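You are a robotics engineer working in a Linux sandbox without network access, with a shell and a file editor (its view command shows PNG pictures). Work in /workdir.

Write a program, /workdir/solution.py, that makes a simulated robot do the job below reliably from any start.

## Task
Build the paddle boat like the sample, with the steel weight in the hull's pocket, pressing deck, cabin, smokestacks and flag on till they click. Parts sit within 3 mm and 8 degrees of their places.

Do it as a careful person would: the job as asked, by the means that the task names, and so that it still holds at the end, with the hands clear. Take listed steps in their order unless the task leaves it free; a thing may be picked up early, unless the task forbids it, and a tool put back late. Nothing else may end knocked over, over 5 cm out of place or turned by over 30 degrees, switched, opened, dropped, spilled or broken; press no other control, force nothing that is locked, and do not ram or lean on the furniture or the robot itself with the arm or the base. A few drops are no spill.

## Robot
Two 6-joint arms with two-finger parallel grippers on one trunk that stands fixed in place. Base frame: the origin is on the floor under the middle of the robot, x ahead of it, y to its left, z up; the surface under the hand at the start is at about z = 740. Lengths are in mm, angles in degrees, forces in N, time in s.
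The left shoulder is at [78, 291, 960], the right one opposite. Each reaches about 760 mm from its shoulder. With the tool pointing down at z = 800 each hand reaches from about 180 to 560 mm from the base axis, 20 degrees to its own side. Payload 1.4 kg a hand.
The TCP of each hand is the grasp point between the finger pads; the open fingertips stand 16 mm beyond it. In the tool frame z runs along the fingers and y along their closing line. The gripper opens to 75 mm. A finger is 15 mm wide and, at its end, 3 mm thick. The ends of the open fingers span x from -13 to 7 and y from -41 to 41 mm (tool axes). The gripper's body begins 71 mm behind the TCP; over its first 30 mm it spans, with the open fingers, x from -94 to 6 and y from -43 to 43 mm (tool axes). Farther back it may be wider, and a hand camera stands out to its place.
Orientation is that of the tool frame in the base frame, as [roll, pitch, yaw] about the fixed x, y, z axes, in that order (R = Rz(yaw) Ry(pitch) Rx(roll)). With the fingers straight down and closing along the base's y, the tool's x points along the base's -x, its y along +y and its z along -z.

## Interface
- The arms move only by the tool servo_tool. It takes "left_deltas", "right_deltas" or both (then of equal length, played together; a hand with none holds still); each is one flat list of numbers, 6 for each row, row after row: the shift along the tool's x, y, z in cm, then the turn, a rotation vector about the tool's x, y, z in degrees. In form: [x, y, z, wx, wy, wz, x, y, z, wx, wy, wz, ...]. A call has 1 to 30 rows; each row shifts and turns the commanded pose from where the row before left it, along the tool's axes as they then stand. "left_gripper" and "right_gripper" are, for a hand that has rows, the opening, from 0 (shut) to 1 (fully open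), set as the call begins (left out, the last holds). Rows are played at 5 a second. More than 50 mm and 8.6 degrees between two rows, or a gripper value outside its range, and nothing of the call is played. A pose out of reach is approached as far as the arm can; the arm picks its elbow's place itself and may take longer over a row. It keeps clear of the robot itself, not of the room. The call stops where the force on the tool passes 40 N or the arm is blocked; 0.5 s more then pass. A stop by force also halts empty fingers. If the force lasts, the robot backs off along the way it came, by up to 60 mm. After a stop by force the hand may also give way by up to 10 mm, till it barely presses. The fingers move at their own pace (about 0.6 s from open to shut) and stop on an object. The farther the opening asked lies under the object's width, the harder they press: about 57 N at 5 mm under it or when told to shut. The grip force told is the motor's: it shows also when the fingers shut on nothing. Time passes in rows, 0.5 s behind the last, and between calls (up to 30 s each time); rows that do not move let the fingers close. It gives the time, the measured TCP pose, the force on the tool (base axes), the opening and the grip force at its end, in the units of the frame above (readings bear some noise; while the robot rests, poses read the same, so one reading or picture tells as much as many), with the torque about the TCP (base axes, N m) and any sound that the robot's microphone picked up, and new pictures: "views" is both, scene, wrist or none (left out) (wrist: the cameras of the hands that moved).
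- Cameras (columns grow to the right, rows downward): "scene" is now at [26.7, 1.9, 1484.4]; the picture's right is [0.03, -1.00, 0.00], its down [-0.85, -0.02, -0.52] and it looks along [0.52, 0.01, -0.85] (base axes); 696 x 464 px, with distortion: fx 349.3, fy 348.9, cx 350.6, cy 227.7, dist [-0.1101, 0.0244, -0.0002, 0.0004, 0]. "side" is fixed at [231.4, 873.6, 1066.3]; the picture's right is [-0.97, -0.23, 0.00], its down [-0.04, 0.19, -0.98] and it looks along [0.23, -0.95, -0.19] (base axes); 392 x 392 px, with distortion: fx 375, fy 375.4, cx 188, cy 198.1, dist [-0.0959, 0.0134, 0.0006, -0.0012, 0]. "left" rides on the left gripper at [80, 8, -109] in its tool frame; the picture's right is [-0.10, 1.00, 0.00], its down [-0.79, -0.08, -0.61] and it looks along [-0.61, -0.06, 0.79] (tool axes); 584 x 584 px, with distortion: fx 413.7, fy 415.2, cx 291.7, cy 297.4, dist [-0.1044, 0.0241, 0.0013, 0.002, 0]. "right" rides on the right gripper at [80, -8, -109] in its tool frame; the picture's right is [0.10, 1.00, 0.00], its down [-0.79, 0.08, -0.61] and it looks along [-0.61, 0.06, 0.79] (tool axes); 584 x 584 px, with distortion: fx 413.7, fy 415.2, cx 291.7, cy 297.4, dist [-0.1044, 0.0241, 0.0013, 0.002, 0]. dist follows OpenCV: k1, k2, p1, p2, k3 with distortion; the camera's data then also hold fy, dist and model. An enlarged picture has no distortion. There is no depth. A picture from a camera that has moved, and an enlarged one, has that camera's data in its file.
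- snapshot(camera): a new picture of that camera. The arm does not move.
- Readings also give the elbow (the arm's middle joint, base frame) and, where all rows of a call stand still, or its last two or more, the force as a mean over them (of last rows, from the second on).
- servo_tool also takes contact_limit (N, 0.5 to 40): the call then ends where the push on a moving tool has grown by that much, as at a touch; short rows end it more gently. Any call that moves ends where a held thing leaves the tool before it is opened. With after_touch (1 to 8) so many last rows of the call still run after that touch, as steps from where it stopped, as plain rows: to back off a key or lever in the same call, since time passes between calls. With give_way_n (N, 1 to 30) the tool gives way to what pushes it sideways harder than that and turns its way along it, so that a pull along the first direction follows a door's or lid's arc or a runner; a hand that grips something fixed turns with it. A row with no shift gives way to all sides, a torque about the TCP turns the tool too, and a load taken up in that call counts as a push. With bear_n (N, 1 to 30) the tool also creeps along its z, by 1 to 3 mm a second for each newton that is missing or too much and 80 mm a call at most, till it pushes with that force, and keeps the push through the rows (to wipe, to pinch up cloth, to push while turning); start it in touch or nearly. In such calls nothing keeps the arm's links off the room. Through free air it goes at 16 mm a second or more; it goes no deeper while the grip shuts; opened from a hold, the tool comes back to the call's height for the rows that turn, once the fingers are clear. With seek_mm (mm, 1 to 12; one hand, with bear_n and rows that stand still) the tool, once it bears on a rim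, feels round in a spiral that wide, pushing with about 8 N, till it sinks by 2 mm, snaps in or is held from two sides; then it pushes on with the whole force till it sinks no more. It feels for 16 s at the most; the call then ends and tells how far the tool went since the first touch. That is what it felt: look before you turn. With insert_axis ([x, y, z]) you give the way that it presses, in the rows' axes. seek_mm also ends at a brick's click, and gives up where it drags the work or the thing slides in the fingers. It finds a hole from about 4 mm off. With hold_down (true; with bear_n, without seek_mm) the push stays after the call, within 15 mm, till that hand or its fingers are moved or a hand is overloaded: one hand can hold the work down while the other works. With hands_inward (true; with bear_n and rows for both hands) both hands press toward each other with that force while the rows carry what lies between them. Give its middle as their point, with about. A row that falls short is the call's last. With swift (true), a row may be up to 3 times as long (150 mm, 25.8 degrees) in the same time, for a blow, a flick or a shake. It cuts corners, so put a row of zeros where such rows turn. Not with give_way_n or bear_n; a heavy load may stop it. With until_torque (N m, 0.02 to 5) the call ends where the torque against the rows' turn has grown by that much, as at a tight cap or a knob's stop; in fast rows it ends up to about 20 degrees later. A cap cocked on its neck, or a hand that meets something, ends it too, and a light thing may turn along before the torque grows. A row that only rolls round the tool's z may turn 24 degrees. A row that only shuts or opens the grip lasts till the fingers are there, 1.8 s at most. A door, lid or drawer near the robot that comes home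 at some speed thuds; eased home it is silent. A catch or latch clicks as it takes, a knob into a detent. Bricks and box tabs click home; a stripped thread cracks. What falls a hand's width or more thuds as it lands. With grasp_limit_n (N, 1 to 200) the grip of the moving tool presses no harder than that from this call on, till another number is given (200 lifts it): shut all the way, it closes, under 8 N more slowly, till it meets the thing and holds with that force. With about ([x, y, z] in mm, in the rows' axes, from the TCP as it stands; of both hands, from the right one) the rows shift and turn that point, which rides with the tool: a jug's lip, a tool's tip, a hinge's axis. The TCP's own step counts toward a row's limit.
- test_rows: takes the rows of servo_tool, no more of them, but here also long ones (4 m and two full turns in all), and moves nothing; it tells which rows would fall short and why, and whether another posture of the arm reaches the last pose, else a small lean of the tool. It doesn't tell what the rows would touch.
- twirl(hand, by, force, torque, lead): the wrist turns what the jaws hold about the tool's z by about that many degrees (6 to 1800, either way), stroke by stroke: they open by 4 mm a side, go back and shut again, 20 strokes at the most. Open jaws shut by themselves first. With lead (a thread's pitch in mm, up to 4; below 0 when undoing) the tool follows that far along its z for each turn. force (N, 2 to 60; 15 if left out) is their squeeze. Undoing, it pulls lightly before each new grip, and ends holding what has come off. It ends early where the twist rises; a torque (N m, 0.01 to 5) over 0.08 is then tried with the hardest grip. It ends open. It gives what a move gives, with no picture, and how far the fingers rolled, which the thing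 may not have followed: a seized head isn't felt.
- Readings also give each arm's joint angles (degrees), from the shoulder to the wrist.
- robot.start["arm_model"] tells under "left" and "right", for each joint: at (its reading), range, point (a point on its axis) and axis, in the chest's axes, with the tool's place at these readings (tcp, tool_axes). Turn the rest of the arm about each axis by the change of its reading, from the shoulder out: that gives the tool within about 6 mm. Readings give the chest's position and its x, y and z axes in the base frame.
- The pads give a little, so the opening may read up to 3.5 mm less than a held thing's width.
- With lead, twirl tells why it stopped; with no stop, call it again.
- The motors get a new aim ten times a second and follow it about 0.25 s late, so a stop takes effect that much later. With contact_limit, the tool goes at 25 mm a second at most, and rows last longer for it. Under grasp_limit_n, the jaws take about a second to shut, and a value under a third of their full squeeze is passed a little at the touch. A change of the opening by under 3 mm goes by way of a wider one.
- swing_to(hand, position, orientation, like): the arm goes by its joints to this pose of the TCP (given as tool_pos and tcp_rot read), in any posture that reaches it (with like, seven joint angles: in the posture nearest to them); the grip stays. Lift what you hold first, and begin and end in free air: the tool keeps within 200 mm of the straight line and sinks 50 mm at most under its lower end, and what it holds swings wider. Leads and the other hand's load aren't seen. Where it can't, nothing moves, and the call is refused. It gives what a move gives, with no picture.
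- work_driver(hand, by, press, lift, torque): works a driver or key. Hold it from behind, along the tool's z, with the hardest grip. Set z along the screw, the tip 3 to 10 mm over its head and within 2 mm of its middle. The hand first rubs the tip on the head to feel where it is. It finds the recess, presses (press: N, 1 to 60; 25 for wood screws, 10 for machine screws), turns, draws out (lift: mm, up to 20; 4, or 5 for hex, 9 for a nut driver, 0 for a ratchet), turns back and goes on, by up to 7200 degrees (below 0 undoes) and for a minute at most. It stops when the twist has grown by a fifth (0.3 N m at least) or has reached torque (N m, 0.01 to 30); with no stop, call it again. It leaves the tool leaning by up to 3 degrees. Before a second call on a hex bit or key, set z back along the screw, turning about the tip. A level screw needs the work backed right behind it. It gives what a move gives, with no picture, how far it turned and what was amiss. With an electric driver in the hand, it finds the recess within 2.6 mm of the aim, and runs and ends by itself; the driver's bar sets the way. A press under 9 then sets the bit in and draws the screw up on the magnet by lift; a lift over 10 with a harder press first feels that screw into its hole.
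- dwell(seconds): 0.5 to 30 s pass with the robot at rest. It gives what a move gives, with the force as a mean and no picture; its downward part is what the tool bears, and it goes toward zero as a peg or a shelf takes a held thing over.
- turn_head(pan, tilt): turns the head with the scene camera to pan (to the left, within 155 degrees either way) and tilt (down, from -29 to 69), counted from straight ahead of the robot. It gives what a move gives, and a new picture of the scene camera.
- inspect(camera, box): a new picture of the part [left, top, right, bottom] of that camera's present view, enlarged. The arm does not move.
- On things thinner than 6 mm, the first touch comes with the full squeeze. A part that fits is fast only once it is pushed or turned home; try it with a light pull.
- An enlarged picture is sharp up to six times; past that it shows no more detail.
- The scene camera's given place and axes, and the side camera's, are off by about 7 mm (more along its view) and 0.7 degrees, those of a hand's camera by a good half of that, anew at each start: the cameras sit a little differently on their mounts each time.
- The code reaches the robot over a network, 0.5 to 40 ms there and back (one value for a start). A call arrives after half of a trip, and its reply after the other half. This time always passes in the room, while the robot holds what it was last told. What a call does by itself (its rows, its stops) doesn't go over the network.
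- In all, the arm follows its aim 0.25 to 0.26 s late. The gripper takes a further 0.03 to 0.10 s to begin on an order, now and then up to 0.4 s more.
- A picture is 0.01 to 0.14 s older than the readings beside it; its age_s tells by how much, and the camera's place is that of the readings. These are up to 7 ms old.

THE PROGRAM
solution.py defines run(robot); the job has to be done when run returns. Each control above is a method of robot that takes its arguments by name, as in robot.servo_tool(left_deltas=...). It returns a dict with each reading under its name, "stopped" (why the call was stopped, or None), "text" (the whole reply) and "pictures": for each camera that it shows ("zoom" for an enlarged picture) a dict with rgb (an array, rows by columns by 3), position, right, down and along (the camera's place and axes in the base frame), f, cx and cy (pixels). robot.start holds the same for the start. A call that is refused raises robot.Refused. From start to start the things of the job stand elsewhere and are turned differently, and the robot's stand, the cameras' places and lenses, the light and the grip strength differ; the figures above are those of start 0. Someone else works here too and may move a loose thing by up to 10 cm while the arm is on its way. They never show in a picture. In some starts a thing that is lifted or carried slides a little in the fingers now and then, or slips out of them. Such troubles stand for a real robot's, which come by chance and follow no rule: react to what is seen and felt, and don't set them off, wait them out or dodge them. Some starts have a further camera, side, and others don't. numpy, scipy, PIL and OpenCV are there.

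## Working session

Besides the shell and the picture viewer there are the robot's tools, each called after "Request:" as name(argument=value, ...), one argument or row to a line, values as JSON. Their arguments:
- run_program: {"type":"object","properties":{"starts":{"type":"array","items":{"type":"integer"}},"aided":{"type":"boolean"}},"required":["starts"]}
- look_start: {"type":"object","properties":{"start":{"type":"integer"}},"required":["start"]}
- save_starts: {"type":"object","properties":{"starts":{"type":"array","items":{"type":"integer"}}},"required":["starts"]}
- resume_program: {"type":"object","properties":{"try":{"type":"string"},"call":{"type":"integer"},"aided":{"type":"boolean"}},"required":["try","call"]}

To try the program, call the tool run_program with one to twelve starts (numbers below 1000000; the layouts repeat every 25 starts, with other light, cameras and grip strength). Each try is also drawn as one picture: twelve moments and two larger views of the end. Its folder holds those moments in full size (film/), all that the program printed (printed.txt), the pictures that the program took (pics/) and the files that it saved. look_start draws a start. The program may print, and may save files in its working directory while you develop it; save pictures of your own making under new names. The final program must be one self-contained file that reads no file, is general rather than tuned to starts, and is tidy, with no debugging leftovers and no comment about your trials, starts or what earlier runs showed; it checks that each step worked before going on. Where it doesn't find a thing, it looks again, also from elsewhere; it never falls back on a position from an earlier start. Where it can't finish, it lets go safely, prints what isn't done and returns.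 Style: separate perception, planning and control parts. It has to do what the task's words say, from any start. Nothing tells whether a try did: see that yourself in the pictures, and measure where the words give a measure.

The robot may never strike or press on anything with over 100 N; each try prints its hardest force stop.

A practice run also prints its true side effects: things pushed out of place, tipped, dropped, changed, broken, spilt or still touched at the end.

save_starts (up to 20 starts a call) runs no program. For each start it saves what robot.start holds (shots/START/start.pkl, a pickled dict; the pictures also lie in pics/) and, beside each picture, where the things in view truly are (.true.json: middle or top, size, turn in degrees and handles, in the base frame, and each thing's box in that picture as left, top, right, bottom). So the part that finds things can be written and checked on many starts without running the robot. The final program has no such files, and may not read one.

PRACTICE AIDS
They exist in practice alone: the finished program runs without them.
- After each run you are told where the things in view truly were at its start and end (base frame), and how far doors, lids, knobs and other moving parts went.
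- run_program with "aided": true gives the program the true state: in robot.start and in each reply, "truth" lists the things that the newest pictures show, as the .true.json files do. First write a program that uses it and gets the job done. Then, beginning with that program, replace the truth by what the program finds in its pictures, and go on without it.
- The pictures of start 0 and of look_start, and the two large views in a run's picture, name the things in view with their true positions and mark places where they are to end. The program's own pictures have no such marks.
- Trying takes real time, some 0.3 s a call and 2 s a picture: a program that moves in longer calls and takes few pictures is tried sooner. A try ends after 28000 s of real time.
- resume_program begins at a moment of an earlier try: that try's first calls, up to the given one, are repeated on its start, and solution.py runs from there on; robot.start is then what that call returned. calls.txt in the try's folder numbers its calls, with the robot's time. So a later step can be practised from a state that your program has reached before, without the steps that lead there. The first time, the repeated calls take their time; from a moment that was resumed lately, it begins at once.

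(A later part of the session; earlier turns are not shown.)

Request:
run_program(
  starts=[202,203,209,213,211,212,214,215,216,217,218,220],
)

```text
start 202: the program ran to its end; ended at 465 s after 319 calls; force stops 0; side effects: none; picture: runs/030_start202/film.png
truly, at the start (base frame, mm): steel weight middle [600.0, -260.0, 753.0], turned 109.0 degrees; paddle wheel axle middle [568.0, 59.0, 765.0], turned -157.0 degrees; orange life ring middle [282.0, -250.0, 757.0], turned 170.0 degrees; white deck middle [599.0, -168.0, 764.0], turned -41.0 degrees; yellow cabin middle [475.0, -351.0, 768.0], turned 30.0 degrees; red smokestack middle [353.0, -228.0, 765.0], turned 155.0 degrees; red smokestack middle [181.0, -471.0, 765.0], turned 65.0 degrees; green flag middle [409.0, -367.0, 775.0], turned 149.0 degrees; sample boat middle [284.0, -487.0, 793.0], turned -135.0 degrees; blue hull middle [411.0, -260.0, 766.0], turned -135.0 degrees; boat work board middle [401.0, -260.0, 750.0], turned -135.0 degrees
truly, at the end (base frame, mm): steel weight middle [424.0, -248.0, 761.0], turned -136.0 degrees; paddle wheel axle middle [424.0, -248.0, 772.0], turned 44.0 degrees; orange life ring middle [453.0, -219.0, 788.0], turned 159.0 degrees; white deck middle [411.0, -261.0, 788.0], turned -136.0 degrees; yellow cabin middle [416.0, -256.0, 799.0], turned 44.0 degrees; red smokestack middle [427.0, -245.0, 821.0], turned 123.0 degrees; red smokestack middle [405.0, -266.0, 821.0], turned 109.0 degrees; green flag middle [374.0, -297.0, 807.0], turned -135.0 degrees; sample boat middle [284.0, -487.0, 793.0], turned -135.0 degrees; blue hull middle [411.0, -261.0, 766.0], turned -136.0 degrees
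Setback: the steel weight is not where it was.
The boat is built.

start 203: the program ran to its end; ended at 439 s after 290 calls; force stops 0; side effects: none; picture: runs/030_start203/film.png
truly, at the start (base frame, mm): steel weight middle [354.0, -148.0, 757.0], turned 38.0 degrees; paddle wheel axle middle [449.0, 219.0, 770.0], turned 89.0 degrees; orange life ring middle [321.0, -305.0, 745.0], turned -32.0 degrees; white deck middle [603.0, 6.0, 762.0], turned 77.0 degrees; yellow cabin middle [349.0, 226.0, 768.0], turned 169.0 degrees; red smokestack middle [473.0, 27.0, 765.0], turned 60.0 degrees; red smokestack middle [422.0, -450.0, 765.0], turned -42.0 degrees; green flag middle [389.0, -238.0, 775.0], turned -7.0 degrees; red pennant middle [370.0, 345.0, 782.0], turned -90.0 degrees; red pennant middle [370.0, 408.0, 782.0], turned -90.0 degrees; yellow hopper middle [440.0, 348.0, 773.0], turned -90.0 degrees; purple pail middle [372.0, 482.0, 766.0], turned -90.0 degrees; green sieve middle [432.0, 443.0, 760.0], turned -90.0 degrees; sample mill middle [543.0, 389.0, 878.0], turned -90.0 degrees; white catch pan middle [380.0, 555.0, 760.0], turned -2.0 degrees; teal mill foot middle [465.0, 579.0, 767.0], turned -90.0 degrees
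truly, at the end (base frame, mm): steel weight middle [474.0, -75.0, 761.0], turned 90.0 degrees; paddle wheel axle middle [475.0, -73.0, 772.0], turned 90.0 degrees; orange life ring middle [473.0, -34.0, 788.0], turned -103.0 degrees; white deck middle [474.0, -93.0, 788.0], turned -90.0 degrees; yellow cabin middle [474.0, -86.0, 799.0], turned 90.0 degrees; red smokestack middle [474.0, -71.0, 821.0], turned 111.0 degrees; red smokestack middle [474.0, -101.0, 821.0], turned 61.0 degrees; green flag middle [475.0, -145.0, 807.0], turned -89.0 degrees; red pennant middle [370.0, 345.0, 782.0], turned -90.0 degrees; sample mill middle [543.0, 389.0, 878.0], turned -90.0 degrees; red pennant middle [370.0, 408.0, 782.0], turned -90.0 degrees; yellow hopper middle [440.0, 348.0, 773.0], turned -90.0 degrees; purple pail middle [372.0, 482.0, 766.0], turned -90.0 degrees; green sieve middle [432.0, 443.0, 760.0], turned -90.0 degrees
Setback: the smokestack is not where it was.
The boat is built.

start 209: the program ran to its end; ended at 391 s after 275 calls; force stops 0; side effects: none; picture: runs/030_start209/film.png
truly, at the start (base frame, mm): steel weight middle [594.0, -15.0, 757.0], turned -51.0 degrees; paddle wheel axle middle [511.0, 351.0, 770.0], turned 87.0 degrees; orange life ring middle [353.0, -262.0, 757.0], turned 28.0 degrees; white deck middle [577.0, 227.0, 764.0], turned -118.0 degrees; yellow cabin middle [371.0, 343.0, 768.0], turned 76.0 degrees; red smokestack middle [458.0, 201.0, 765.0], turned -56.0 degrees; red smokestack middle [353.0, 35.0, 765.0], turned 66.0 degrees; green flag middle [439.0, -220.0, 775.0], turned -7.0 degrees; red pennant middle [370.0, 445.0, 782.0], turned -90.0 degrees; red pennant middle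 [370.0, 508.0, 782.0], turned -90.0 degrees; purple pail middle [372.0, 582.0, 766.0], turned -90.0 degrees; yellow hopper middle [440.0, 448.0, 773.0], turned -90.0 degrees; blue hull middle [475.0, 6.0, 766.0], turned -90.0 degrees; boat work board middle [468.0, 0.0, 750.0], turned -90.0 degrees; green sieve middle [432.0, 543.0, 760.0], turned -90.0 degrees; sample boat middle [545.0, -243.0, 793.0], turned -90.0 degrees
truly, at the end (base frame, mm): steel weight middle [474.0, 26.0, 761.0], turned -90.0 degrees; paddle wheel axle middle [475.0, 24.0, 772.0], turned 90.0 degrees; orange life ring middle [474.0, 64.0, 788.0], turned 46.0 degrees; white deck middle [474.0, 6.0, 788.0], turned -90.0 degrees; yellow cabin middle [474.0, 13.0, 799.0], turned -90.0 degrees; red smokestack middle [474.0, -2.0, 821.0], turned -98.0 degrees; red smokestack middle [474.0, 28.0, 821.0], turned 82.0 degrees; green flag middle [475.0, -46.0, 807.0], turned -89.0 degrees; red pennant middle [370.0, 445.0, 782.0], turned -90.0 degrees; yellow hopper middle [440.0, 448.0, 773.0], turned -90.0 degrees; sample mill middle [543.0, 489.0, 878.0], turned -90.0 degrees
The boat is built.

start 213: the program ran to its end; ended at 421 s after 287 calls; force stops 0; side effects: none; picture: runs/030_start213/film.png
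truly, at the start (base frame, mm): steel weight middle [515.0, -70.0, 745.0], turned 43.0 degrees; paddle wheel axle middle [699.0, -81.0, 770.0], turned 31.0 degrees; orange life ring middle [190.0, -546.0, 757.0], turned 0.0 degrees; white deck middle [668.0, -303.0, 764.0], turned 19.0 degrees; yellow cabin middle [446.0, -196.0, 768.0], turned -3.0 degrees; red smokestack middle [175.0, -460.0, 765.0], turned -74.0 degrees; red smokestack middle [361.0, -303.0, 765.0], turned -111.0 degrees; green flag middle [241.0, -388.0, 775.0], turned 89.0 degrees; sample boat middle [355.0, -557.0, 793.0], turned -135.0 degrees; boat work board middle [472.0, -331.0, 750.0], turned -135.0 degrees; blue hull middle [482.0, -331.0, 766.0], turned -135.0 degrees
truly, at the end (base frame, mm): steel weight middle [495.0, -317.0, 761.0], turned 46.0 degrees; paddle wheel axle middle [496.0, -317.0, 772.0], turned -134.0 degrees; orange life ring middle [523.0, -290.0, 788.0], turned 71.0 degrees; white deck middle [482.0, -331.0, 788.0], turned -134.0 degrees; yellow cabin middle [487.0, -326.0, 799.0], turned 46.0 degrees; red smokestack middle [477.0, -337.0, 821.0], turned -1.0 degrees; red smokestack middle [497.0, -316.0, 821.0], turned -113.0 degrees; green flag middle [446.0, -369.0, 808.0], turned -134.0 degrees
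The boat is built.

start 211: the program ran to its end; ended at 390 s after 262 calls; force stops 0; side effects: none; picture: runs/030_start211/film.png
truly, at the start (base frame, mm): steel weight middle [371.0, 95.0, 752.0], turned 46.0 degrees; paddle wheel axle middle [623.0, 25.0, 765.0], turned -103.0 degrees; orange life ring middle [463.0, -109.0, 757.0], turned -9.0 degrees; white deck middle [595.0, 149.0, 764.0], turned 78.0 degrees; yellow cabin middle [457.0, 166.0, 768.0], turned -130.0 degrees; red smokestack middle [422.0, 0.0, 765.0], turned 53.0 degrees; red smokestack middle [507.0, -302.0, 765.0], turned -121.0 degrees; green flag middle [514.0, -387.0, 775.0], turned -17.0 degrees; boat work board middle [518.0, -50.0, 750.0], turned -90.0 degrees; blue hull middle [525.0, -44.0, 766.0], turned -90.0 degrees; sample boat middle [595.0, -293.0, 793.0], turned -90.0 degrees; red pennant middle [420.0, 395.0, 782.0], turned -90.0 degrees; yellow hopper middle [490.0, 398.0, 773.0], turned -90.0 degrees; red pennant middle [420.0, 458.0, 782.0], turned -90.0 degrees; sample mill middle [593.0, 439.0, 878.0], turned -90.0 degrees; green sieve middle [482.0, 493.0, 760.0], turned -90.0 degrees
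truly, at the end (base frame, mm): steel weight middle [524.0, -25.0, 761.0], turned -90.0 degrees; paddle wheel axle middle [525.0, -24.0, 772.0], turned -90.0 degrees; orange life ring middle [524.0, 16.0, 788.0], turned -13.0 degrees; white deck middle [524.0, -43.0, 788.0], turned -90.0 degrees; yellow cabin middle [524.0, -36.0, 799.0], turned -90.0 degrees; red smokestack middle [524.0, -21.0, 821.0], turned 42.0 degrees; red smokestack middle [524.0, -51.0, 821.0], turned -56.0 degrees; green flag middle [524.0, -95.0, 807.0], turned -90.0 degrees; red pennant middle [420.0, 395.0, 782.0], turned -90.0 degrees
Setback: the steel weight lies otherwise than planned.
The boat is built.

start 212: the program ran to its end; ended at 366 s after 249 calls; force stops 0; side effects: none; picture: runs/030_start212/film.png
truly, at the start (base frame, mm): steel weight middle [424.0, 325.0, 752.0], turned -166.0 degrees; paddle wheel axle middle [595.0, 370.0, 770.0], turned -118.0 degrees; orange life ring middle [426.0, -24.0, 751.0], turned 138.0 degrees; white deck middle [702.0, 294.0, 762.0], turned -85.0 degrees; yellow cabin middle [459.0, 60.0, 768.0], turned 102.0 degrees; red smokestack middle [516.0, 106.0, 765.0], turned 71.0 degrees; red smokestack middle [513.0, -300.0, 765.0], turned -16.0 degrees; green flag middle [558.0, -283.0, 775.0], turned 174.0 degrees; blue hull middle [575.0, 56.0, 766.0], turned -90.0 degrees; boat work board middle [568.0, 50.0, 750.0], turned -90.0 degrees; red pennant middle [470.0, 495.0, 782.0], turned -90.0 degrees; sample boat middle [645.0, -193.0, 793.0], turned -90.0 degrees; yellow hopper middle [540.0, 498.0, 773.0], turned -90.0 degrees; red pennant middle [470.0, 558.0, 782.0], turned -90.0 degrees
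truly, at the end (base frame, mm): steel weight middle [574.0, 77.0, 761.0], turned 89.0 degrees; paddle wheel axle middle [575.0, 76.0, 772.0], turned -90.0 degrees; orange life ring middle [575.0, 117.0, 788.0], turned -112.0 degrees; white deck middle [574.0, 57.0, 788.0], turned -90.0 degrees; yellow cabin middle [574.0, 64.0, 799.0], turned 90.0 degrees; red smokestack middle [575.0, 79.0, 821.0], turned 56.0 degrees; red smokestack middle [574.0, 49.0, 821.0], turned 49.0 degrees; green flag middle [574.0, 5.0, 807.0], turned -89.0 degrees
Setback: the life ring lies otherwise than planned.
Setback: the smokestack is not where it was.
The boat is built.

start 214: the program ran to its end; ended at 330 s after 240 calls; force stops 0; side effects: none; picture: runs/030_start214/film.png
truly, at the start (base frame, mm): steel weight middle [416.0, 166.0, 757.0], turned 32.0 degrees; paddle wheel axle middle [643.0, 93.0, 765.0], turned 88.0 degrees; orange life ring middle [438.0, 16.0, 757.0], turned -117.0 degrees; white deck middle [599.0, 235.0, 764.0], turned -31.0 degrees; yellow cabin middle [392.0, 280.0, 768.0], turned 85.0 degrees; red smokestack middle [420.0, 87.0, 765.0], turned -84.0 degrees; red smokestack middle [459.0, -51.0, 765.0], turned -33.0 degrees; green flag middle [441.0, -295.0, 775.0], turned -152.0 degrees; red pennant middle [420.0, 495.0, 782.0], turned -90.0 degrees; blue hull middle [525.0, 56.0, 766.0], turned -90.0 degrees; yellow hopper middle [490.0, 498.0, 773.0], turned -90.0 degrees; boat work board middle [518.0, 50.0, 750.0], turned -90.0 degrees; red pennant middle [420.0, 558.0, 782.0], turned -90.0 degrees; sample boat middle [595.0, -193.0, 793.0], turned -90.0 degrees; sample mill middle [593.0, 539.0, 878.0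], turned -90.0 degrees; green sieve middle [482.0, 593.0, 760.0], turned -90.0 degrees
truly, at the end (base frame, mm): steel weight middle [525.0, 76.0, 761.0], turned -89.0 degrees; paddle wheel axle middle [525.0, 75.0, 772.0], turned -88.0 degrees; orange life ring middle [525.0, 115.0, 788.0], turned -127.0 degrees; white deck middle [525.0, 56.0, 788.0], turned -89.0 degrees; yellow cabin middle [525.0, 63.0, 799.0], turned 91.0 degrees; red smokestack middle [525.0, 78.0, 821.0], turned -79.0 degrees; red smokestack middle [525.0, 48.0, 821.0], turned -58.0 degrees; green flag middle [526.0, 4.0, 807.0], turned -88.0 degrees
The boat is built.

start 215: the program ran to its end; ended at 537 s after 365 calls; force stops 0; side effects: none; picture: runs/030_start215/film.png
truly, at the start (base frame, mm): steel weight middle [655.0, -16.0, 757.0], turned -38.0 degrees; paddle wheel axle middle [487.0, -193.0, 770.0], turned -11.0 degrees; orange life ring middle [218.0, -553.0, 757.0], turned 1.0 degrees; white deck middle [702.0, -275.0, 764.0], turned 52.0 degrees; yellow cabin middle [735.0, -105.0, 768.0], turned -13.0 degrees; red smokestack middle [243.0, -412.0, 765.0], turned 89.0 degrees; red smokestack middle [395.0, -247.0, 765.0], turned 28.0 degrees; green flag middle [341.0, -304.0, 775.0], turned 28.0 degrees; blue hull middle [482.0, -331.0, 766.0], turned -135.0 degrees; boat work board middle [472.0, -331.0, 750.0], turned -135.0 degrees; sample boat middle [355.0, -557.0, 793.0], turned -135.0 degrees
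truly, at the end (base frame, mm): steel weight middle [494.0, -318.0, 761.0], turned -135.0 degrees; paddle wheel axle middle [493.0, -318.0, 772.0], turned -135.0 degrees; orange life ring middle [524.0, -291.0, 788.0], turned 105.0 degrees; white deck middle [481.0, -331.0, 788.0], turned -135.0 degrees; yellow cabin middle [486.0, -326.0, 799.0], turned 45.0 degrees; red smokestack middle [475.0, -337.0, 821.0], turned -166.0 degrees; red smokestack middle [496.0, -316.0, 821.0], turned 16.0 degrees; green flag middle [444.0, -368.0, 807.0], turned -135.0 degrees
The boat is built.

start 216: the program ran to its end; ended at 505 s after 320 calls; force stops 0; side effects: none; picture: runs/030_start216/film.png
truly, at the start (base frame, mm): steel weight middle [421.0, 13.0, 749.0], turned -105.0 degrees; paddle wheel axle middle [478.0, 60.0, 770.0], turned 179.0 degrees; orange life ring middle [504.0, -60.0, 757.0], turned 13.0 degrees; white deck middle [659.0, 97.0, 764.0], turned -83.0 degrees; yellow cabin middle [472.0, 309.0, 768.0], turned 173.0 degrees; red smokestack middle [462.0, -337.0, 765.0], turned 108.0 degrees; red smokestack middle [464.0, -250.0, 765.0], turned 77.0 degrees; green flag middle [540.0, -205.0, 775.0], turned -164.0 degrees; blue hull middle [575.0, -44.0, 766.0], turned -90.0 degrees; red pennant middle [470.0, 395.0, 782.0], turned -90.0 degrees; boat work board middle [568.0, -50.0, 750.0], turned -90.0 degrees; yellow hopper middle [540.0, 398.0, 773.0], turned -90.0 degrees; door middle [-150.0, -572.0, 999.0], turned to 0.0 degrees (shut 0.0, open 100.0); red pennant middle [470.0, 458.0, 782.0], turned -90.0 degrees
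truly, at the end (base frame, mm): steel weight middle [575.0, -25.0, 761.0], turned -91.0 degrees; paddle wheel axle middle [576.0, -25.0, 772.0], turned 90.0 degrees; orange life ring middle [576.0, 13.0, 788.0], turned -33.0 degrees; white deck middle [575.0, -44.0, 788.0], turned -91.0 degrees; yellow cabin middle [575.0, -37.0, 799.0], turned 90.0 degrees; red smokestack middle [575.0, -52.0, 821.0], turned 179.0 degrees; red smokestack middle [575.0, -22.0, 821.0], turned 106.0 degrees; green flag middle [574.0, -96.0, 808.0], turned -93.0 degrees
truly, parts that move: door turns from 0 (shut) to 100 (open) degrees: 0 at the start, 0 to 0 on the way, 0 at the end
Setback: the flag does not sit right.
The boat is built.

start 217: the program ran to its end; ended at 764 s after 514 calls; force stops 0; side effects: none; picture: runs/030_start217/film.png
truly, at the start (base frame, mm): steel weight middle [497.0, 50.0, 757.0], turned 36.0 degrees; paddle wheel axle middle [552.0, 264.0, 770.0], turned 65.0 degrees; orange life ring middle [541.0, -199.0, 757.0], turned 75.0 degrees; white deck middle [695.0, 236.0, 764.0], turned -93.0 degrees; yellow cabin middle [478.0, 163.0, 765.0], turned 64.0 degrees; red smokestack middle [526.0, -317.0, 765.0], turned 63.0 degrees; red smokestack middle [617.0, -120.0, 765.0], turned -125.0 degrees; green flag middle [587.0, -312.0, 775.0], turned 30.0 degrees; blue hull middle [625.0, 6.0, 766.0], turned -90.0 degrees; boat work board middle [618.0, 0.0, 750.0], turned -90.0 degrees; sample boat middle [695.0, -243.0, 793.0], turned -90.0 degrees
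truly, at the end (base frame, mm): steel weight middle [624.0, 26.0, 761.0], turned 91.0 degrees; paddle wheel axle middle [623.0, 26.0, 772.0], turned 90.0 degrees; orange life ring middle [623.0, 66.0, 788.0], turned 101.0 degrees; white deck middle [625.0, 7.0, 788.0], turned -90.0 degrees; yellow cabin middle [625.0, 14.0, 799.0], turned 90.0 degrees; red smokestack middle [625.0, -1.0, 821.0], turned 112.0 degrees; red smokestack middle [625.0, 29.0, 821.0], turned -108.0 degrees; green flag middle [625.0, -45.0, 807.0], turned -90.0 degrees
Setback: the steel weight does not go in.
Setback: the life ring is not where it was.
Setback: stopped in row 2 (right hand): the arm was blocked; the commanded pose is now the measured one.
Setback: no grip reaches the paddle wheel axle.
Setback: no grip reaches the paddle wheel axle.
Setback: no grip reaches the paddle wheel axle.
Setback: no grip reaches the paddle wheel axle.
Setback: no grip reaches the paddle wheel axle.
Setback: no grip reaches the paddle wheel axle.
Setback: no grip reaches the paddle wheel axle.
Setback: no grip reaches the paddle wheel axle.
Setback: no grip reaches the paddle wheel axle.
Stopped: the paddle wheel axle could not be fitted.
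Not done: paddle wheel axle.

start 218: the program ran to its end; ended at 411 s after 279 calls; force stops 0; side effects: none; picture: runs/030_start218/film.png
truly, at the start (base frame, mm): steel weight middle [319.0, 66.0, 749.0], turned 78.0 degrees; paddle wheel axle middle [351.0, 341.0, 765.0], turned -90.0 degrees; orange life ring middle [540.0, -4.0, 757.0], turned 158.0 degrees; white deck middle [610.0, 152.0, 760.0], turned -91.0 degrees; yellow cabin middle [552.0, 327.0, 768.0], turned 168.0 degrees; red smokestack middle [380.0, -17.0, 765.0], turned 50.0 degrees; red smokestack middle [414.0, -331.0, 765.0], turned -73.0 degrees; green flag middle [332.0, -300.0, 763.0], turned 35.0 degrees; blue hull middle [475.0, 6.0, 766.0], turned -90.0 degrees; boat work board middle [468.0, 0.0, 750.0], turned -90.0 degrees; red pennant middle [370.0, 445.0, 782.0], turned -90.0 degrees; yellow hopper middle [440.0, 448.0, 773.0], turned -90.0 degrees; sample boat middle [545.0, -243.0, 793.0], turned -90.0 degrees; red pennant middle [370.0, 508.0, 782.0], turned -90.0 degrees; sample mill middle [543.0, 489.0, 878.0], turned -90.0 degrees
truly, at the end (base frame, mm): steel weight middle [474.0, 26.0, 761.0], turned 90.0 degrees; paddle wheel axle middle [475.0, 25.0, 772.0], turned -90.0 degrees; orange life ring middle [475.0, 65.0, 788.0], turned 145.0 degrees; white deck middle [474.0, 7.0, 788.0], turned -90.0 degrees; yellow cabin middle [475.0, 14.0, 799.0], turned 90.0 degrees; red smokestack middle [475.0, 29.0, 821.0], turned 63.0 degrees; red smokestack middle [474.0, -1.0, 821.0], turned -17.0 degrees; green flag middle [474.0, -45.0, 807.0], turned -90.0 degrees; red pennant middle [370.0, 445.0, 782.0], turned -90.0 degrees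; yellow hopper middle [440.0, 448.0, 773.0], turned -90.0 degrees
The boat is built.

start 220: the program ran to its end; ended at 374 s after 257 calls; force stops 0; side effects: none; picture: runs/030_start220/film.png
truly, at the start (base frame, mm): steel weight middle [319.0, 158.0, 745.0], turned 114.0 degrees; paddle wheel axle middle [467.0, 244.0, 770.0], turned -27.0 degrees; orange life ring middle [558.0, -71.0, 757.0], turned 96.0 degrees; white deck middle [557.0, 166.0, 764.0], turned -95.0 degrees; yellow cabin middle [463.0, 82.0, 768.0], turned 0.0 degrees; red smokestack middle [356.0, -153.0, 765.0], turned 11.0 degrees; red smokestack middle [378.0, -368.0, 765.0], turned 3.0 degrees; green flag middle [317.0, -257.0, 763.0], turned 173.0 degrees; red pennant middle [370.0, 458.0, 782.0], turned -90.0 degrees; red pennant middle [370.0, 395.0, 782.0], turned -90.0 degrees; purple pail middle [372.0, 532.0, 766.0], turned -90.0 degrees; yellow hopper middle [440.0, 398.0, 773.0], turned -90.0 degrees; boat work board middle [468.0, -50.0, 750.0], turned -90.0 degrees; blue hull middle [475.0, -44.0, 766.0], turned -90.0 degrees; sample boat middle [545.0, -293.0, 793.0], turned -90.0 degrees; green sieve middle [432.0, 493.0, 760.0], turned -90.0 degrees
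truly, at the end (base frame, mm): steel weight middle [475.0, -25.0, 761.0], turned 91.0 degrees; paddle wheel axle middle [475.0, -26.0, 772.0], turned -89.0 degrees; orange life ring middle [474.0, 14.0, 788.0], turned 81.0 degrees; white deck middle [475.0, -44.0, 788.0], turned -89.0 degrees; yellow cabin middle [475.0, -37.0, 799.0], turned -90.0 degrees; red smokestack middle [475.0, -22.0, 821.0], turned 11.0 degrees; red smokestack middle [475.0, -52.0, 821.0], turned 79.0 degrees; green flag middle [475.0, -96.0, 807.0], turned -90.0 degrees; red pennant middle [370.0, 395.0, 782.0], turned -90.0 degrees; yellow hopper middle [440.0, 398.0, 773.0], turned -90.0 degrees; sample mill middle [543.0, 439.0, 878.0], turned -90.0 degrees; red pennant middle [370.0, 458.0, 782.0], turned -90.0 degrees
The boat is built.
```

```bash
cd /workdir; ls; ls dev; wc -l dev/*.py; cat lg.sh; ls runs 2>/dev/null | tail -20
```

```text
all_truth.txt
bench.py
build.py
cal.pkl
dev
dev_solution.py
ed.py
final.py
fing.pkl
lg.sh
mont.py
ov.py
pics
runs
shots
solution.py
st1.py
st2.py
start0
t1.py
t10.py
t11.py
t12.py
t13.py
t14.py
t15.py
t16.py
t17.py
t18.py
t19.py
t2.py
t20.py
t21.py
t22.py
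t23.py
t24.py
t25.py
t26.py
t27.py
t3.py
t4.py
t5.py
t6.py
t7.py
t8.py
t9.py
tv.py
v
__pycache__
arm.py
devlog.py
explore.py
eyes.py
fit.py
geom.py
head.txt
kin.py
kin0.py
models.py
plan.py
pm.py
scene.py
see.py
shapes.py
task.py
tools0.py
truth.py
   252 dev/arm.py
    61 dev/devlog.py
    52 dev/explore.py
   273 dev/eyes.py
   253 dev/fit.py
    88 dev/geom.py
   169 dev/kin.py
    21 dev/kin0.py
   258 dev/models.py
   424 dev/plan.py
    85 dev/pm.py
   158 dev/scene.py
   264 dev/see.py
   175 dev/shapes.py
   376 dev/task.py
    59 dev/tools0.py
    18 dev/truth.py
  2986 total
#!/bin/bash
# lg.sh run from to [width] [exclude]
grep -v -e nudge -e "  camera" -e taken -e checkpoint -e boats -e "${5:-zzzz}" runs/$1*/log.txt -h | awk -v a=${2:-0} -v b=${3:-9999} '$1>=a && $1<=b' | sed -e 's/  */ /g' -e 's/\[ /[/g' | cut -c1-${4:-150}
029_start204
029_start205
029_start206
029_start207
029_start208
029_start209
029_start210
029_start213
030_start202
030_start203
030_start209
030_start211
030_start212
030_start213
030_start214
030_start215
030_start216
030_start217
030_start218
030_start220
```

```bash
cd /workdir; cat dev/task.py
```

```text
from eyes import *
from plan import *
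from contextlib import suppress

TRIES = 9
RUB_FORCES = (0.8, 1.3)
PRESS_FORCES = (3.0, 5.0, 7.0, 9.0, 12.0, 15.0, 19.0)


class Builder:
    """Does the job, step by step."""

    def __init__(self, robot):
        self.rig = Rig(robot)
        self.eyes = Eyes(self.rig)
        self.arms = []

    @property
    def scene(self):
        return self.eyes.scene

    def park(self, arm):
        if np.abs(arm.q - PARKED).max() > 3.0:
            self.travel(arm, PARKED)
        if arm.adrift:
            arm.anchor()

    def travel(self, arm, goal, opening=None):
        """Takes an arm to joint angles by a free way, with the other arm parked; the narrower the way, the slower."""
        for other in self.arms:
            if other is not arm and goal is not PARKED:
                self.park(other)
        legs, margin = Space(self.scene, self.arms).route(arm, goal, max(arm.opening, opening or 0.0), arm.held)
        log("route", len(legs), margin)  # dev
        arm.follow(legs, margin if arm.held is None else 0.8 * margin, opening)
        arm.bias = np.eye(4)

    def prepare(self):
        for arm in self.rig.arms.values():
            arm.follow([[PARKED]], opening=75.0)
            arm.anchor()
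        self.eyes.survey()
        for hand, arm in self.rig.arms.items():
            start = self.rig.robot.start
            arm.model = ArmModel(hand, self.scene.base, inverse(read_pose(start, hand)) @ reported_pose(start["pictures"][hand]))
        for arm in self.rig.arms.values():
            self.arms.append(arm)
            if not self.calibrate(arm):
                self.park(arm)
                self.arms.remove(arm)

    def calibrate(self, arm):
        """Shows the hull to the hand's camera from several sides; tells whether the arm can be used."""
        seen, tried = 0, []
        while seen < 3 and len(tried) < 6:
            views = viewpoints(Space(self.scene, self.arms), arm, np.array([0, 0, 14.0]), 200.0 if seen else 250.0, 15.0 if seen else 30.0)
            if not views:
                break
            q = max((view[0] for view in views[:12]), key=lambda q: min((np.linalg.norm(q - other) for other in tried), default=0))
            tried.append(q)
            self.travel(arm, q)
            seen += self.eyes.sight_boats(arm, first=not seen)
        log("calibrated", arm.hand, seen, arm.model.errors)  # dev
        return seen >= 2

    def locate(self, kind, seat):
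        """A loose part of a kind; where none is known, the head and then the hands look for one."""
        def known():
            return sorted((part for part in self.scene.loose if part.kind is kind), key=lambda part: gap(part.pose, seat)[0])

        if not known():
            for arm in self.arms:
                self.park(arm)
            self.eyes.survey()
        if not known():
            self.look_at(HULL.centre, kind)
        spots, unseen = list(table_points(115.0)), self.eyes.unseen
        while spots and not known():
            spot = spots.pop(int(np.argmax([(np.linalg.norm(unseen - spot, axis=1) < 90).sum() for spot in spots])))
            unseen = unseen[np.linalg.norm(unseen - spot, axis=1) > 90]
            self.look_at(spot, kind)
        if not known():
            raise Setback(f"the {kind.name} was not found")
        return known()[0]

    def look_at(self, spot, kind, lost=None):
        """Looks for a part around a spot with the hand that has the steepest view of it."""
        space = Space(self.scene, self.arms)
        views = [(ray[2], arm, q) for arm in self.arms for q, ray in viewpoints(space, arm, spot, 230.0, 40.0)[:2]]
        for _, arm, q in sorted(views, key=lambda view: view[0]):
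            with suppress(Setback):
                self.travel(arm, q, 75.0)
                return self.eyes.search(arm, kind, lost)

    def peer(self, arm, part):
        """Takes a hand to where its camera sees as much as it can of a part in or behind the boat."""
        views = viewpoints(Space(self.scene, self.arms), arm, part.middle, 180.0, 15.0)
        if views:
            self.travel(arm, min((q for q, _ in views), key=lambda q: round(4 * self.scene.hidden(part, arm.model.eye(q)))))

    def confirm(self, arm, part, spread=None):
        """Makes sure that a loose part lies about where it is thought to."""
        if not self.eyes.sight(arm, part, spread):
            self.eyes.search(arm, part.kind, lost=part)
            raise Setback(f"the {part.kind.name} is not where it was")

    def grasp(self, transfer, part):
        """Goes to a part and shuts the fingers on it."""
        arm, grip = transfer.arm, transfer.grip
        planned = part.pose
        twin = inverse(planned) @ transfer.pick.pose

        def tool(back=0.0):
            return part.pose @ twin @ grip.pose @ shift(z=-back)

        arm.bias = np.eye(4)
        if self.scene.hidden(part, arm.model.eye(arm.joints(tool(STANDOFF)))) > HIDDEN / 2:
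            self.peer(arm, part)
            self.confirm(arm, part)
        self.travel(arm, arm.joints(tool(STANDOFF)), transfer.pick.opening)
        for back in (STANDOFF - 12.0, 0.0):
            self.confirm(arm, part)
            if gap(planned, part.pose)[0] > 10.0 or gap(planned, part.pose)[1] > 14.0:
                raise Setback(f"the {part.kind.name} lies otherwise than planned")
            arm.line(tool(back), pace=9.0, tolerance=None if back else 1.3)
        arm.grip(0.0)
        log("gripped", arm.opening, grip.width)  # dev
        if not -4.5 < arm.opening - grip.width < 0.3:
            arm.grip(transfer.pick.opening)
            arm.line(tool(STANDOFF), pace=8.0)
            self.eyes.search(arm, part.kind, lost=part)
            raise Setback(f"the grip on the {part.kind.name} failed")
        self.scene.loose.remove(part)
        slid = np.clip((inverse(arm.tool) @ tool())[:3, 3], -3.0, 3.0) * [1, 0, 1]
        arm.held, arm.width = Part(part.kind, shift(*slid) @ inverse(grip.pose)), grip.width

    def check_held(self, arm, seat):
        """Looks at the held part; returns how far it is from its seat."""
        if not (arm.holding and self.eyes.sight_held(arm, seat)):
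            raise Setback(f"the {arm.held.kind.name} does not show in the hand")
        return -arm.miss(seat @ inverse(arm.held.pose), arm.held.pose[:3, 3])

    def carry(self, arm, seat, height):
        """Lifts the held part and brings it over a seat."""
        arm.line(shift(z=14.0) @ arm.tool, pace=6.0)
        arm.bias = np.eye(4)
        self.travel(arm, arm.joints(shift(z=height) @ seat @ inverse(arm.held.pose)))

    def line_up(self, arm, seat):
        """Brings the held part a little over its fit, so that sinking will take it in; returns how far over."""
        part, kind = arm.held, arm.held.kind
        pitch, yaw = max(0.3, 0.6 * np.radians(kind.shape.high[0])), 0.0 if kind.axis == 2 else np.radians(kind.shape.radius)
        weights = np.array([1, 1, 0.2 * kind.play, 0.3, pitch, yaw])

        def left():
            return arm.aim(shift(z=kind.lead) @ seat @ inverse(part.pose), part.pose[:3, 3], kind.hover)

        for _ in range(6):
            if max(np.linalg.norm(left()[0] * weights), abs(left()[0][2]), 1.8 * np.linalg.norm(left()[0][3:5])) > 3.5:
                slope = arm.jacobian(part.pose[:3, 3])[:3, 1]
                arm.line(shift(*(kind.hover * slope / slope[2] + [0, 0, kind.lead])) @ seat @ inverse(part.pose), pace=6.0)
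            arm.settle(left, weights, 0.8 * kind.play)
            height = self.check_held(arm, seat)[2] - kind.lead
            log("lined", height, left()[0])  # dev
            if np.linalg.norm(left()[0] * weights) < kind.play:
                break
        return max(height, 0.0)

    def feel_rim(self, arm, seat):
        """Rests the held weight on its pocket's rim. Its distance from the camera, which sight misjudges, follows."""
        part = arm.held
        rim = shift(*np.copysign(4.0, arm.tool[:2, 2])) @ seat
        arm.sink(self.line_up(arm, rim) + 7.0, part.pose[:3, 3])
        rise = np.clip(part.kind.lead - self.check_held(arm, rim)[2], -4.5, 4.5)
        part.felt = along_sight(arm.tool @ part.pose, arm.eye, rise) @ arm.tool[:3, :3]
        part.pose = shift(*part.felt) @ part.pose
        log("felt", rise, self.check_held(arm, seat), arm.force)  # dev
        arm.line(shift(z=6.0) @ arm.tool, pace=4.0)

    def corner_in(self, arm, seat):
        """Starts a box in a fit without a chamfer: one corner first, which is then slid into the fit's corner."""
        part, point = arm.held, arm.held.pose[:3, 3]

        def cocked(x, y):
            corner = seat[:3, 3] + part.kind.shape.high * [x, y, -1]
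            return shift(*(corner - [2.0 * x, 2.0 * y, 0])) @ turn(1, 3.5 * x) @ turn(0, -6.0 * y) @ shift(*-corner) @ seat

        x, y = min(((-1, -1), (-1, 1), (1, -1), (1, 1)),
                   key=lambda signs: hand_costs(arm, (cocked(*signs) @ inverse(part.pose))[None], 15.0, True)[0])
        arm.sink(self.line_up(arm, cocked(x, y)) + 4.5, point)
        arm.shove([(0, 3.0 * y, 0), (3.0 * x, 0, 0), (0, 3.0 * y, 0), (x, y, 0)], point)
        arm.push([x, y, -1.5], point, seat @ inverse(part.pose), pace=1.0)

    def engage(self, arm, seat):
        """Gets the held part started in its fit; returns the seat as it was felt."""
        kind, clicks = arm.held.kind, self.rig.clicks
        aim = Aim(seat[:3, 3] - arm.eye, kind.play)
        self.check_held(arm, seat)
        if kind is WEIGHT:
            self.feel_rim(arm, seat)
        for _ in range(8):
            spot = aim.best()
            if kind is WEIGHT:
                self.corner_in(arm, shift(*spot) @ seat)
            else:
                arm.sink(self.line_up(arm, shift(*spot) @ seat) + 4.0, arm.held.pose[:3, 3])
            for force in RUB_FORCES + (None,):
                if self.rig.clicks > clicks:
                    return shift(*spot) @ seat
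                off = self.check_held(arm, seat)
                log("sunk", force, spot, off, arm.force)  # dev
                if off[2] < kind.lead - kind.bite:
                    return shift(*spot) @ seat
                if force is None or np.linalg.norm(off[:2] - spot) > 3.0:
                    break
                aim.missed(off[:2])
                arm.sink(1.5, arm.held.pose[:3, 3])
                arm.rub(force, arm.held.pose[:3, 3])
            arm.line(shift(z=6.0) @ arm.tool, pace=4.0)
        raise Setback(f"the {kind.name} does not go in")

    def lower(self, arm, seat):
        """Lowers the held part to the middle of a loose fit."""
        point = arm.held.pose[:3, 3]
        arm.line(shift(z=-1.5) @ seat @ inverse(arm.held.pose), pace=2.5)
        for _ in range(3):
            off = self.check_held(arm, seat)
            log("lowered", off, arm.force)  # dev
            if arm.held.kind is AXLE and np.linalg.norm(off[:2]) > 1.7:
                arm.line(shift(z=3.0) @ arm.tool, pace=2.5)
                arm.settle(lambda: arm.aim(seat @ inverse(arm.held.pose), point, 2.0), (1, 1, 0.2, 0.3, 0.3, 0.3), 0.8, 5)
            elif off[2] < 1.2:
                return
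            arm.sink(4.0, point)
        if arm.held.kind is WEIGHT and off[2] > 2.0:
            raise Setback("the steel weight does not go down")

    def press(self, arm, seat, clicks):
        """Lowers the held part into a tight fit and presses harder and harder, till more clicks have been heard."""
        goal, point = seat @ inverse(arm.held.pose), arm.held.pose[:3, 3]
        arm.line(shift(z=-1.5) @ goal, pace=2.5)
        log("lowered", arm.miss(goal, point), arm.force)  # dev
        for force in PRESS_FORCES:
            if self.rig.clicks == clicks:
                arm.push([0, 0, -force], point, goal)
                log("pushed", force, arm.miss(goal, point), arm.force)  # dev
            if self.rig.clicks == clicks and force > 6.0:
                arm.rub(2.0, point)
        arm.push([0, 0, 0], point, goal)

    def release(self, arm, stop, seated=False):
        """Lets go, backs off and looks how the part lies."""
        pose = arm.tool @ arm.held.pose @ inverse(stop.pose) @ stop.rest
        part, spread = Part(arm.held.kind, pose if seated else laid(pose, stop.rest)), SET_DOWN if seated else None
        arm.held = None
        self.scene.loose.append(part)
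        arm.grip(stop.opening)
        arm.line(arm.tool @ shift(z=-STANDOFF), pace=8.0)
        if self.scene.hidden(part, arm.eye) > 0.75 * HIDDEN or not self.eyes.sight(arm, part, spread):
            self.peer(arm, part)
            self.confirm(arm, part, spread)
        return part

    def put_down(self, arm, stop):
        self.carry(arm, stop.pose, HOVER)
        self.eyes.sight_held(arm, stop.pose)
        arm.line(shift(z=-1.5) @ stop.pose @ inverse(arm.held.pose), pace=4.0)
        self.release(arm, stop)

    def fit_in(self, transfer, part):
        """Takes the part that was just grasped to its seat, and enters it in the boat if it then sits right."""
        arm, kind, seat, clicks = transfer.arm, part.kind, transfer.drop.pose, self.rig.clicks
        if started(part, seat):
            felt = nearest_twin(kind, arm.tool @ arm.held.pose, seat)
        else:
            self.carry(arm, seat, HOVER + kind.lead)
            felt = self.engage(arm, seat)
        if kind.clicks:
            self.press(arm, felt, clicks)
        else:
            self.lower(arm, felt)
        self.eyes.sight_held(arm, seat)
        part = self.release(arm, transfer.drop, seated=True)
        if kind is WEIGHT:
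            part.pose = shift(*along_sight(part.pose, arm.eye, np.clip(seat[2, 3] - part.pose[2, 3], -3.0, 3.0))) @ part.pose
        aside, above, angle = seat_error(kind, part.pose, seat)
        log("RESULT", kind.name, part.pose[:3, 3] - seat[:3, 3], angle, "clicked", self.rig.clicks > clicks)  # dev
        if kind.clicks and self.rig.clicks > clicks:
            sits = np.hypot(aside, above) < 3.5
        else:
            sits = np.hypot(aside, above) < (0.8 if kind.clicks else 2.3) and angle < 4.0
        if not sits:
            raise Setback(f"the {kind.name} does not sit right")
        self.scene.loose.remove(part)
        self.scene.set_built(self.scene.built + [Part(kind, seat)])

    def recover(self, transfer):
        """After a setback: sets down what the hand still holds, and takes the hand clear."""
        arm = transfer.arm
        if arm.holding:
            self.put_down(arm, Planner(self.scene, self.arms, arm.held).set_aside(transfer))
        elif arm.held is not None:
            log("LOST", arm.tool @ arm.held.pose[:, 3])  # dev
            arm.held = None
            arm.line(shift(z=30.0) @ arm.tool)
        elif Space(self.scene, self.arms).room(arm, arm.q, arm.tool, arm.opening) < 8.0:
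            arm.line(arm.tool @ shift(z=-STANDOFF / 2))
        if arm.adrift:
            self.park(arm)

    def plan(self, part, seat, failed):
        """The part's next transfer; where there is none, the part is looked at more closely."""
        try:
            return Planner(self.scene, self.arms, part, failed).transfer(seat)
        except Setback:
            self.look_at(part.middle, part.kind, lost=part)
            raise

    def mount(self, kind, seat):
        """Gets a part of a kind into its seat."""
        failed, pending = [], None
        for _ in range(TRIES):
            try:
                if pending is not None:
                    self.recover(pending)
                    pending = None
                checkpoint(self)  # dev
                part = self.locate(kind, seat)
                transfer = pending = self.plan(part, seat, failed)
                log("PLAN", kind.name, transfer.arm.hand, transfer.cost, "final", transfer.final, "w", transfer.grip.width, transfer.pick.opening, transfer.drop.opening, part.middle, "tilt", np.degrees(np.arccos([-(s.pose @ transfer.grip.pose)[2, 2] for s in (transfer.pick, transfer.drop)])))  # dev
                self.grasp(transfer, part)
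                if transfer.final:
                    return self.fit_in(transfer, part)
                self.put_down(transfer.arm, transfer.drop)
                pending = None
            except Setback as setback:
                log("SETBACK", setback)  # dev
                print(f"Setback: {setback}.")
                failed += [pending] if pending is not None else []
        if pending is not None:
            self.recover(pending)
        raise Setback(f"the {kind.name} could not be fitted")

    def build(self):
        if self.scene is None:  # dev
            self.prepare()
        for _ in range(3):
            for kind, seat in self.scene.open_steps():
                self.mount(kind, seat)
            for arm in self.arms:
                self.park(arm)
            self.eyes.review()
            if not self.scene.open_steps():
                return

    def withdraw(self):
        """Lets go of what a hand still holds, as low as it can, and takes the hands clear."""
        for arm in self.arms:
            with suppress(Setback):
                if arm.holding:
                    arm.feel_down()
                    arm.grip(arm.width + 12.0)
                    arm.line(arm.tool @ shift(z=-STANDOFF), pace=8.0)
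                arm.held = None
                self.park(arm)


def run(robot):
    builder = Builder(robot)
    try:
        builder.build()
    except Setback as setback:
        print(f"Stopped: {setback}.")
        builder.withdraw()
    steps = BUILD_ORDER if builder.scene is None else builder.scene.open_steps()
    print("Not done: " + ", ".join(kind.name for kind, _ in steps) + "." if steps else "The boat is built.")
```

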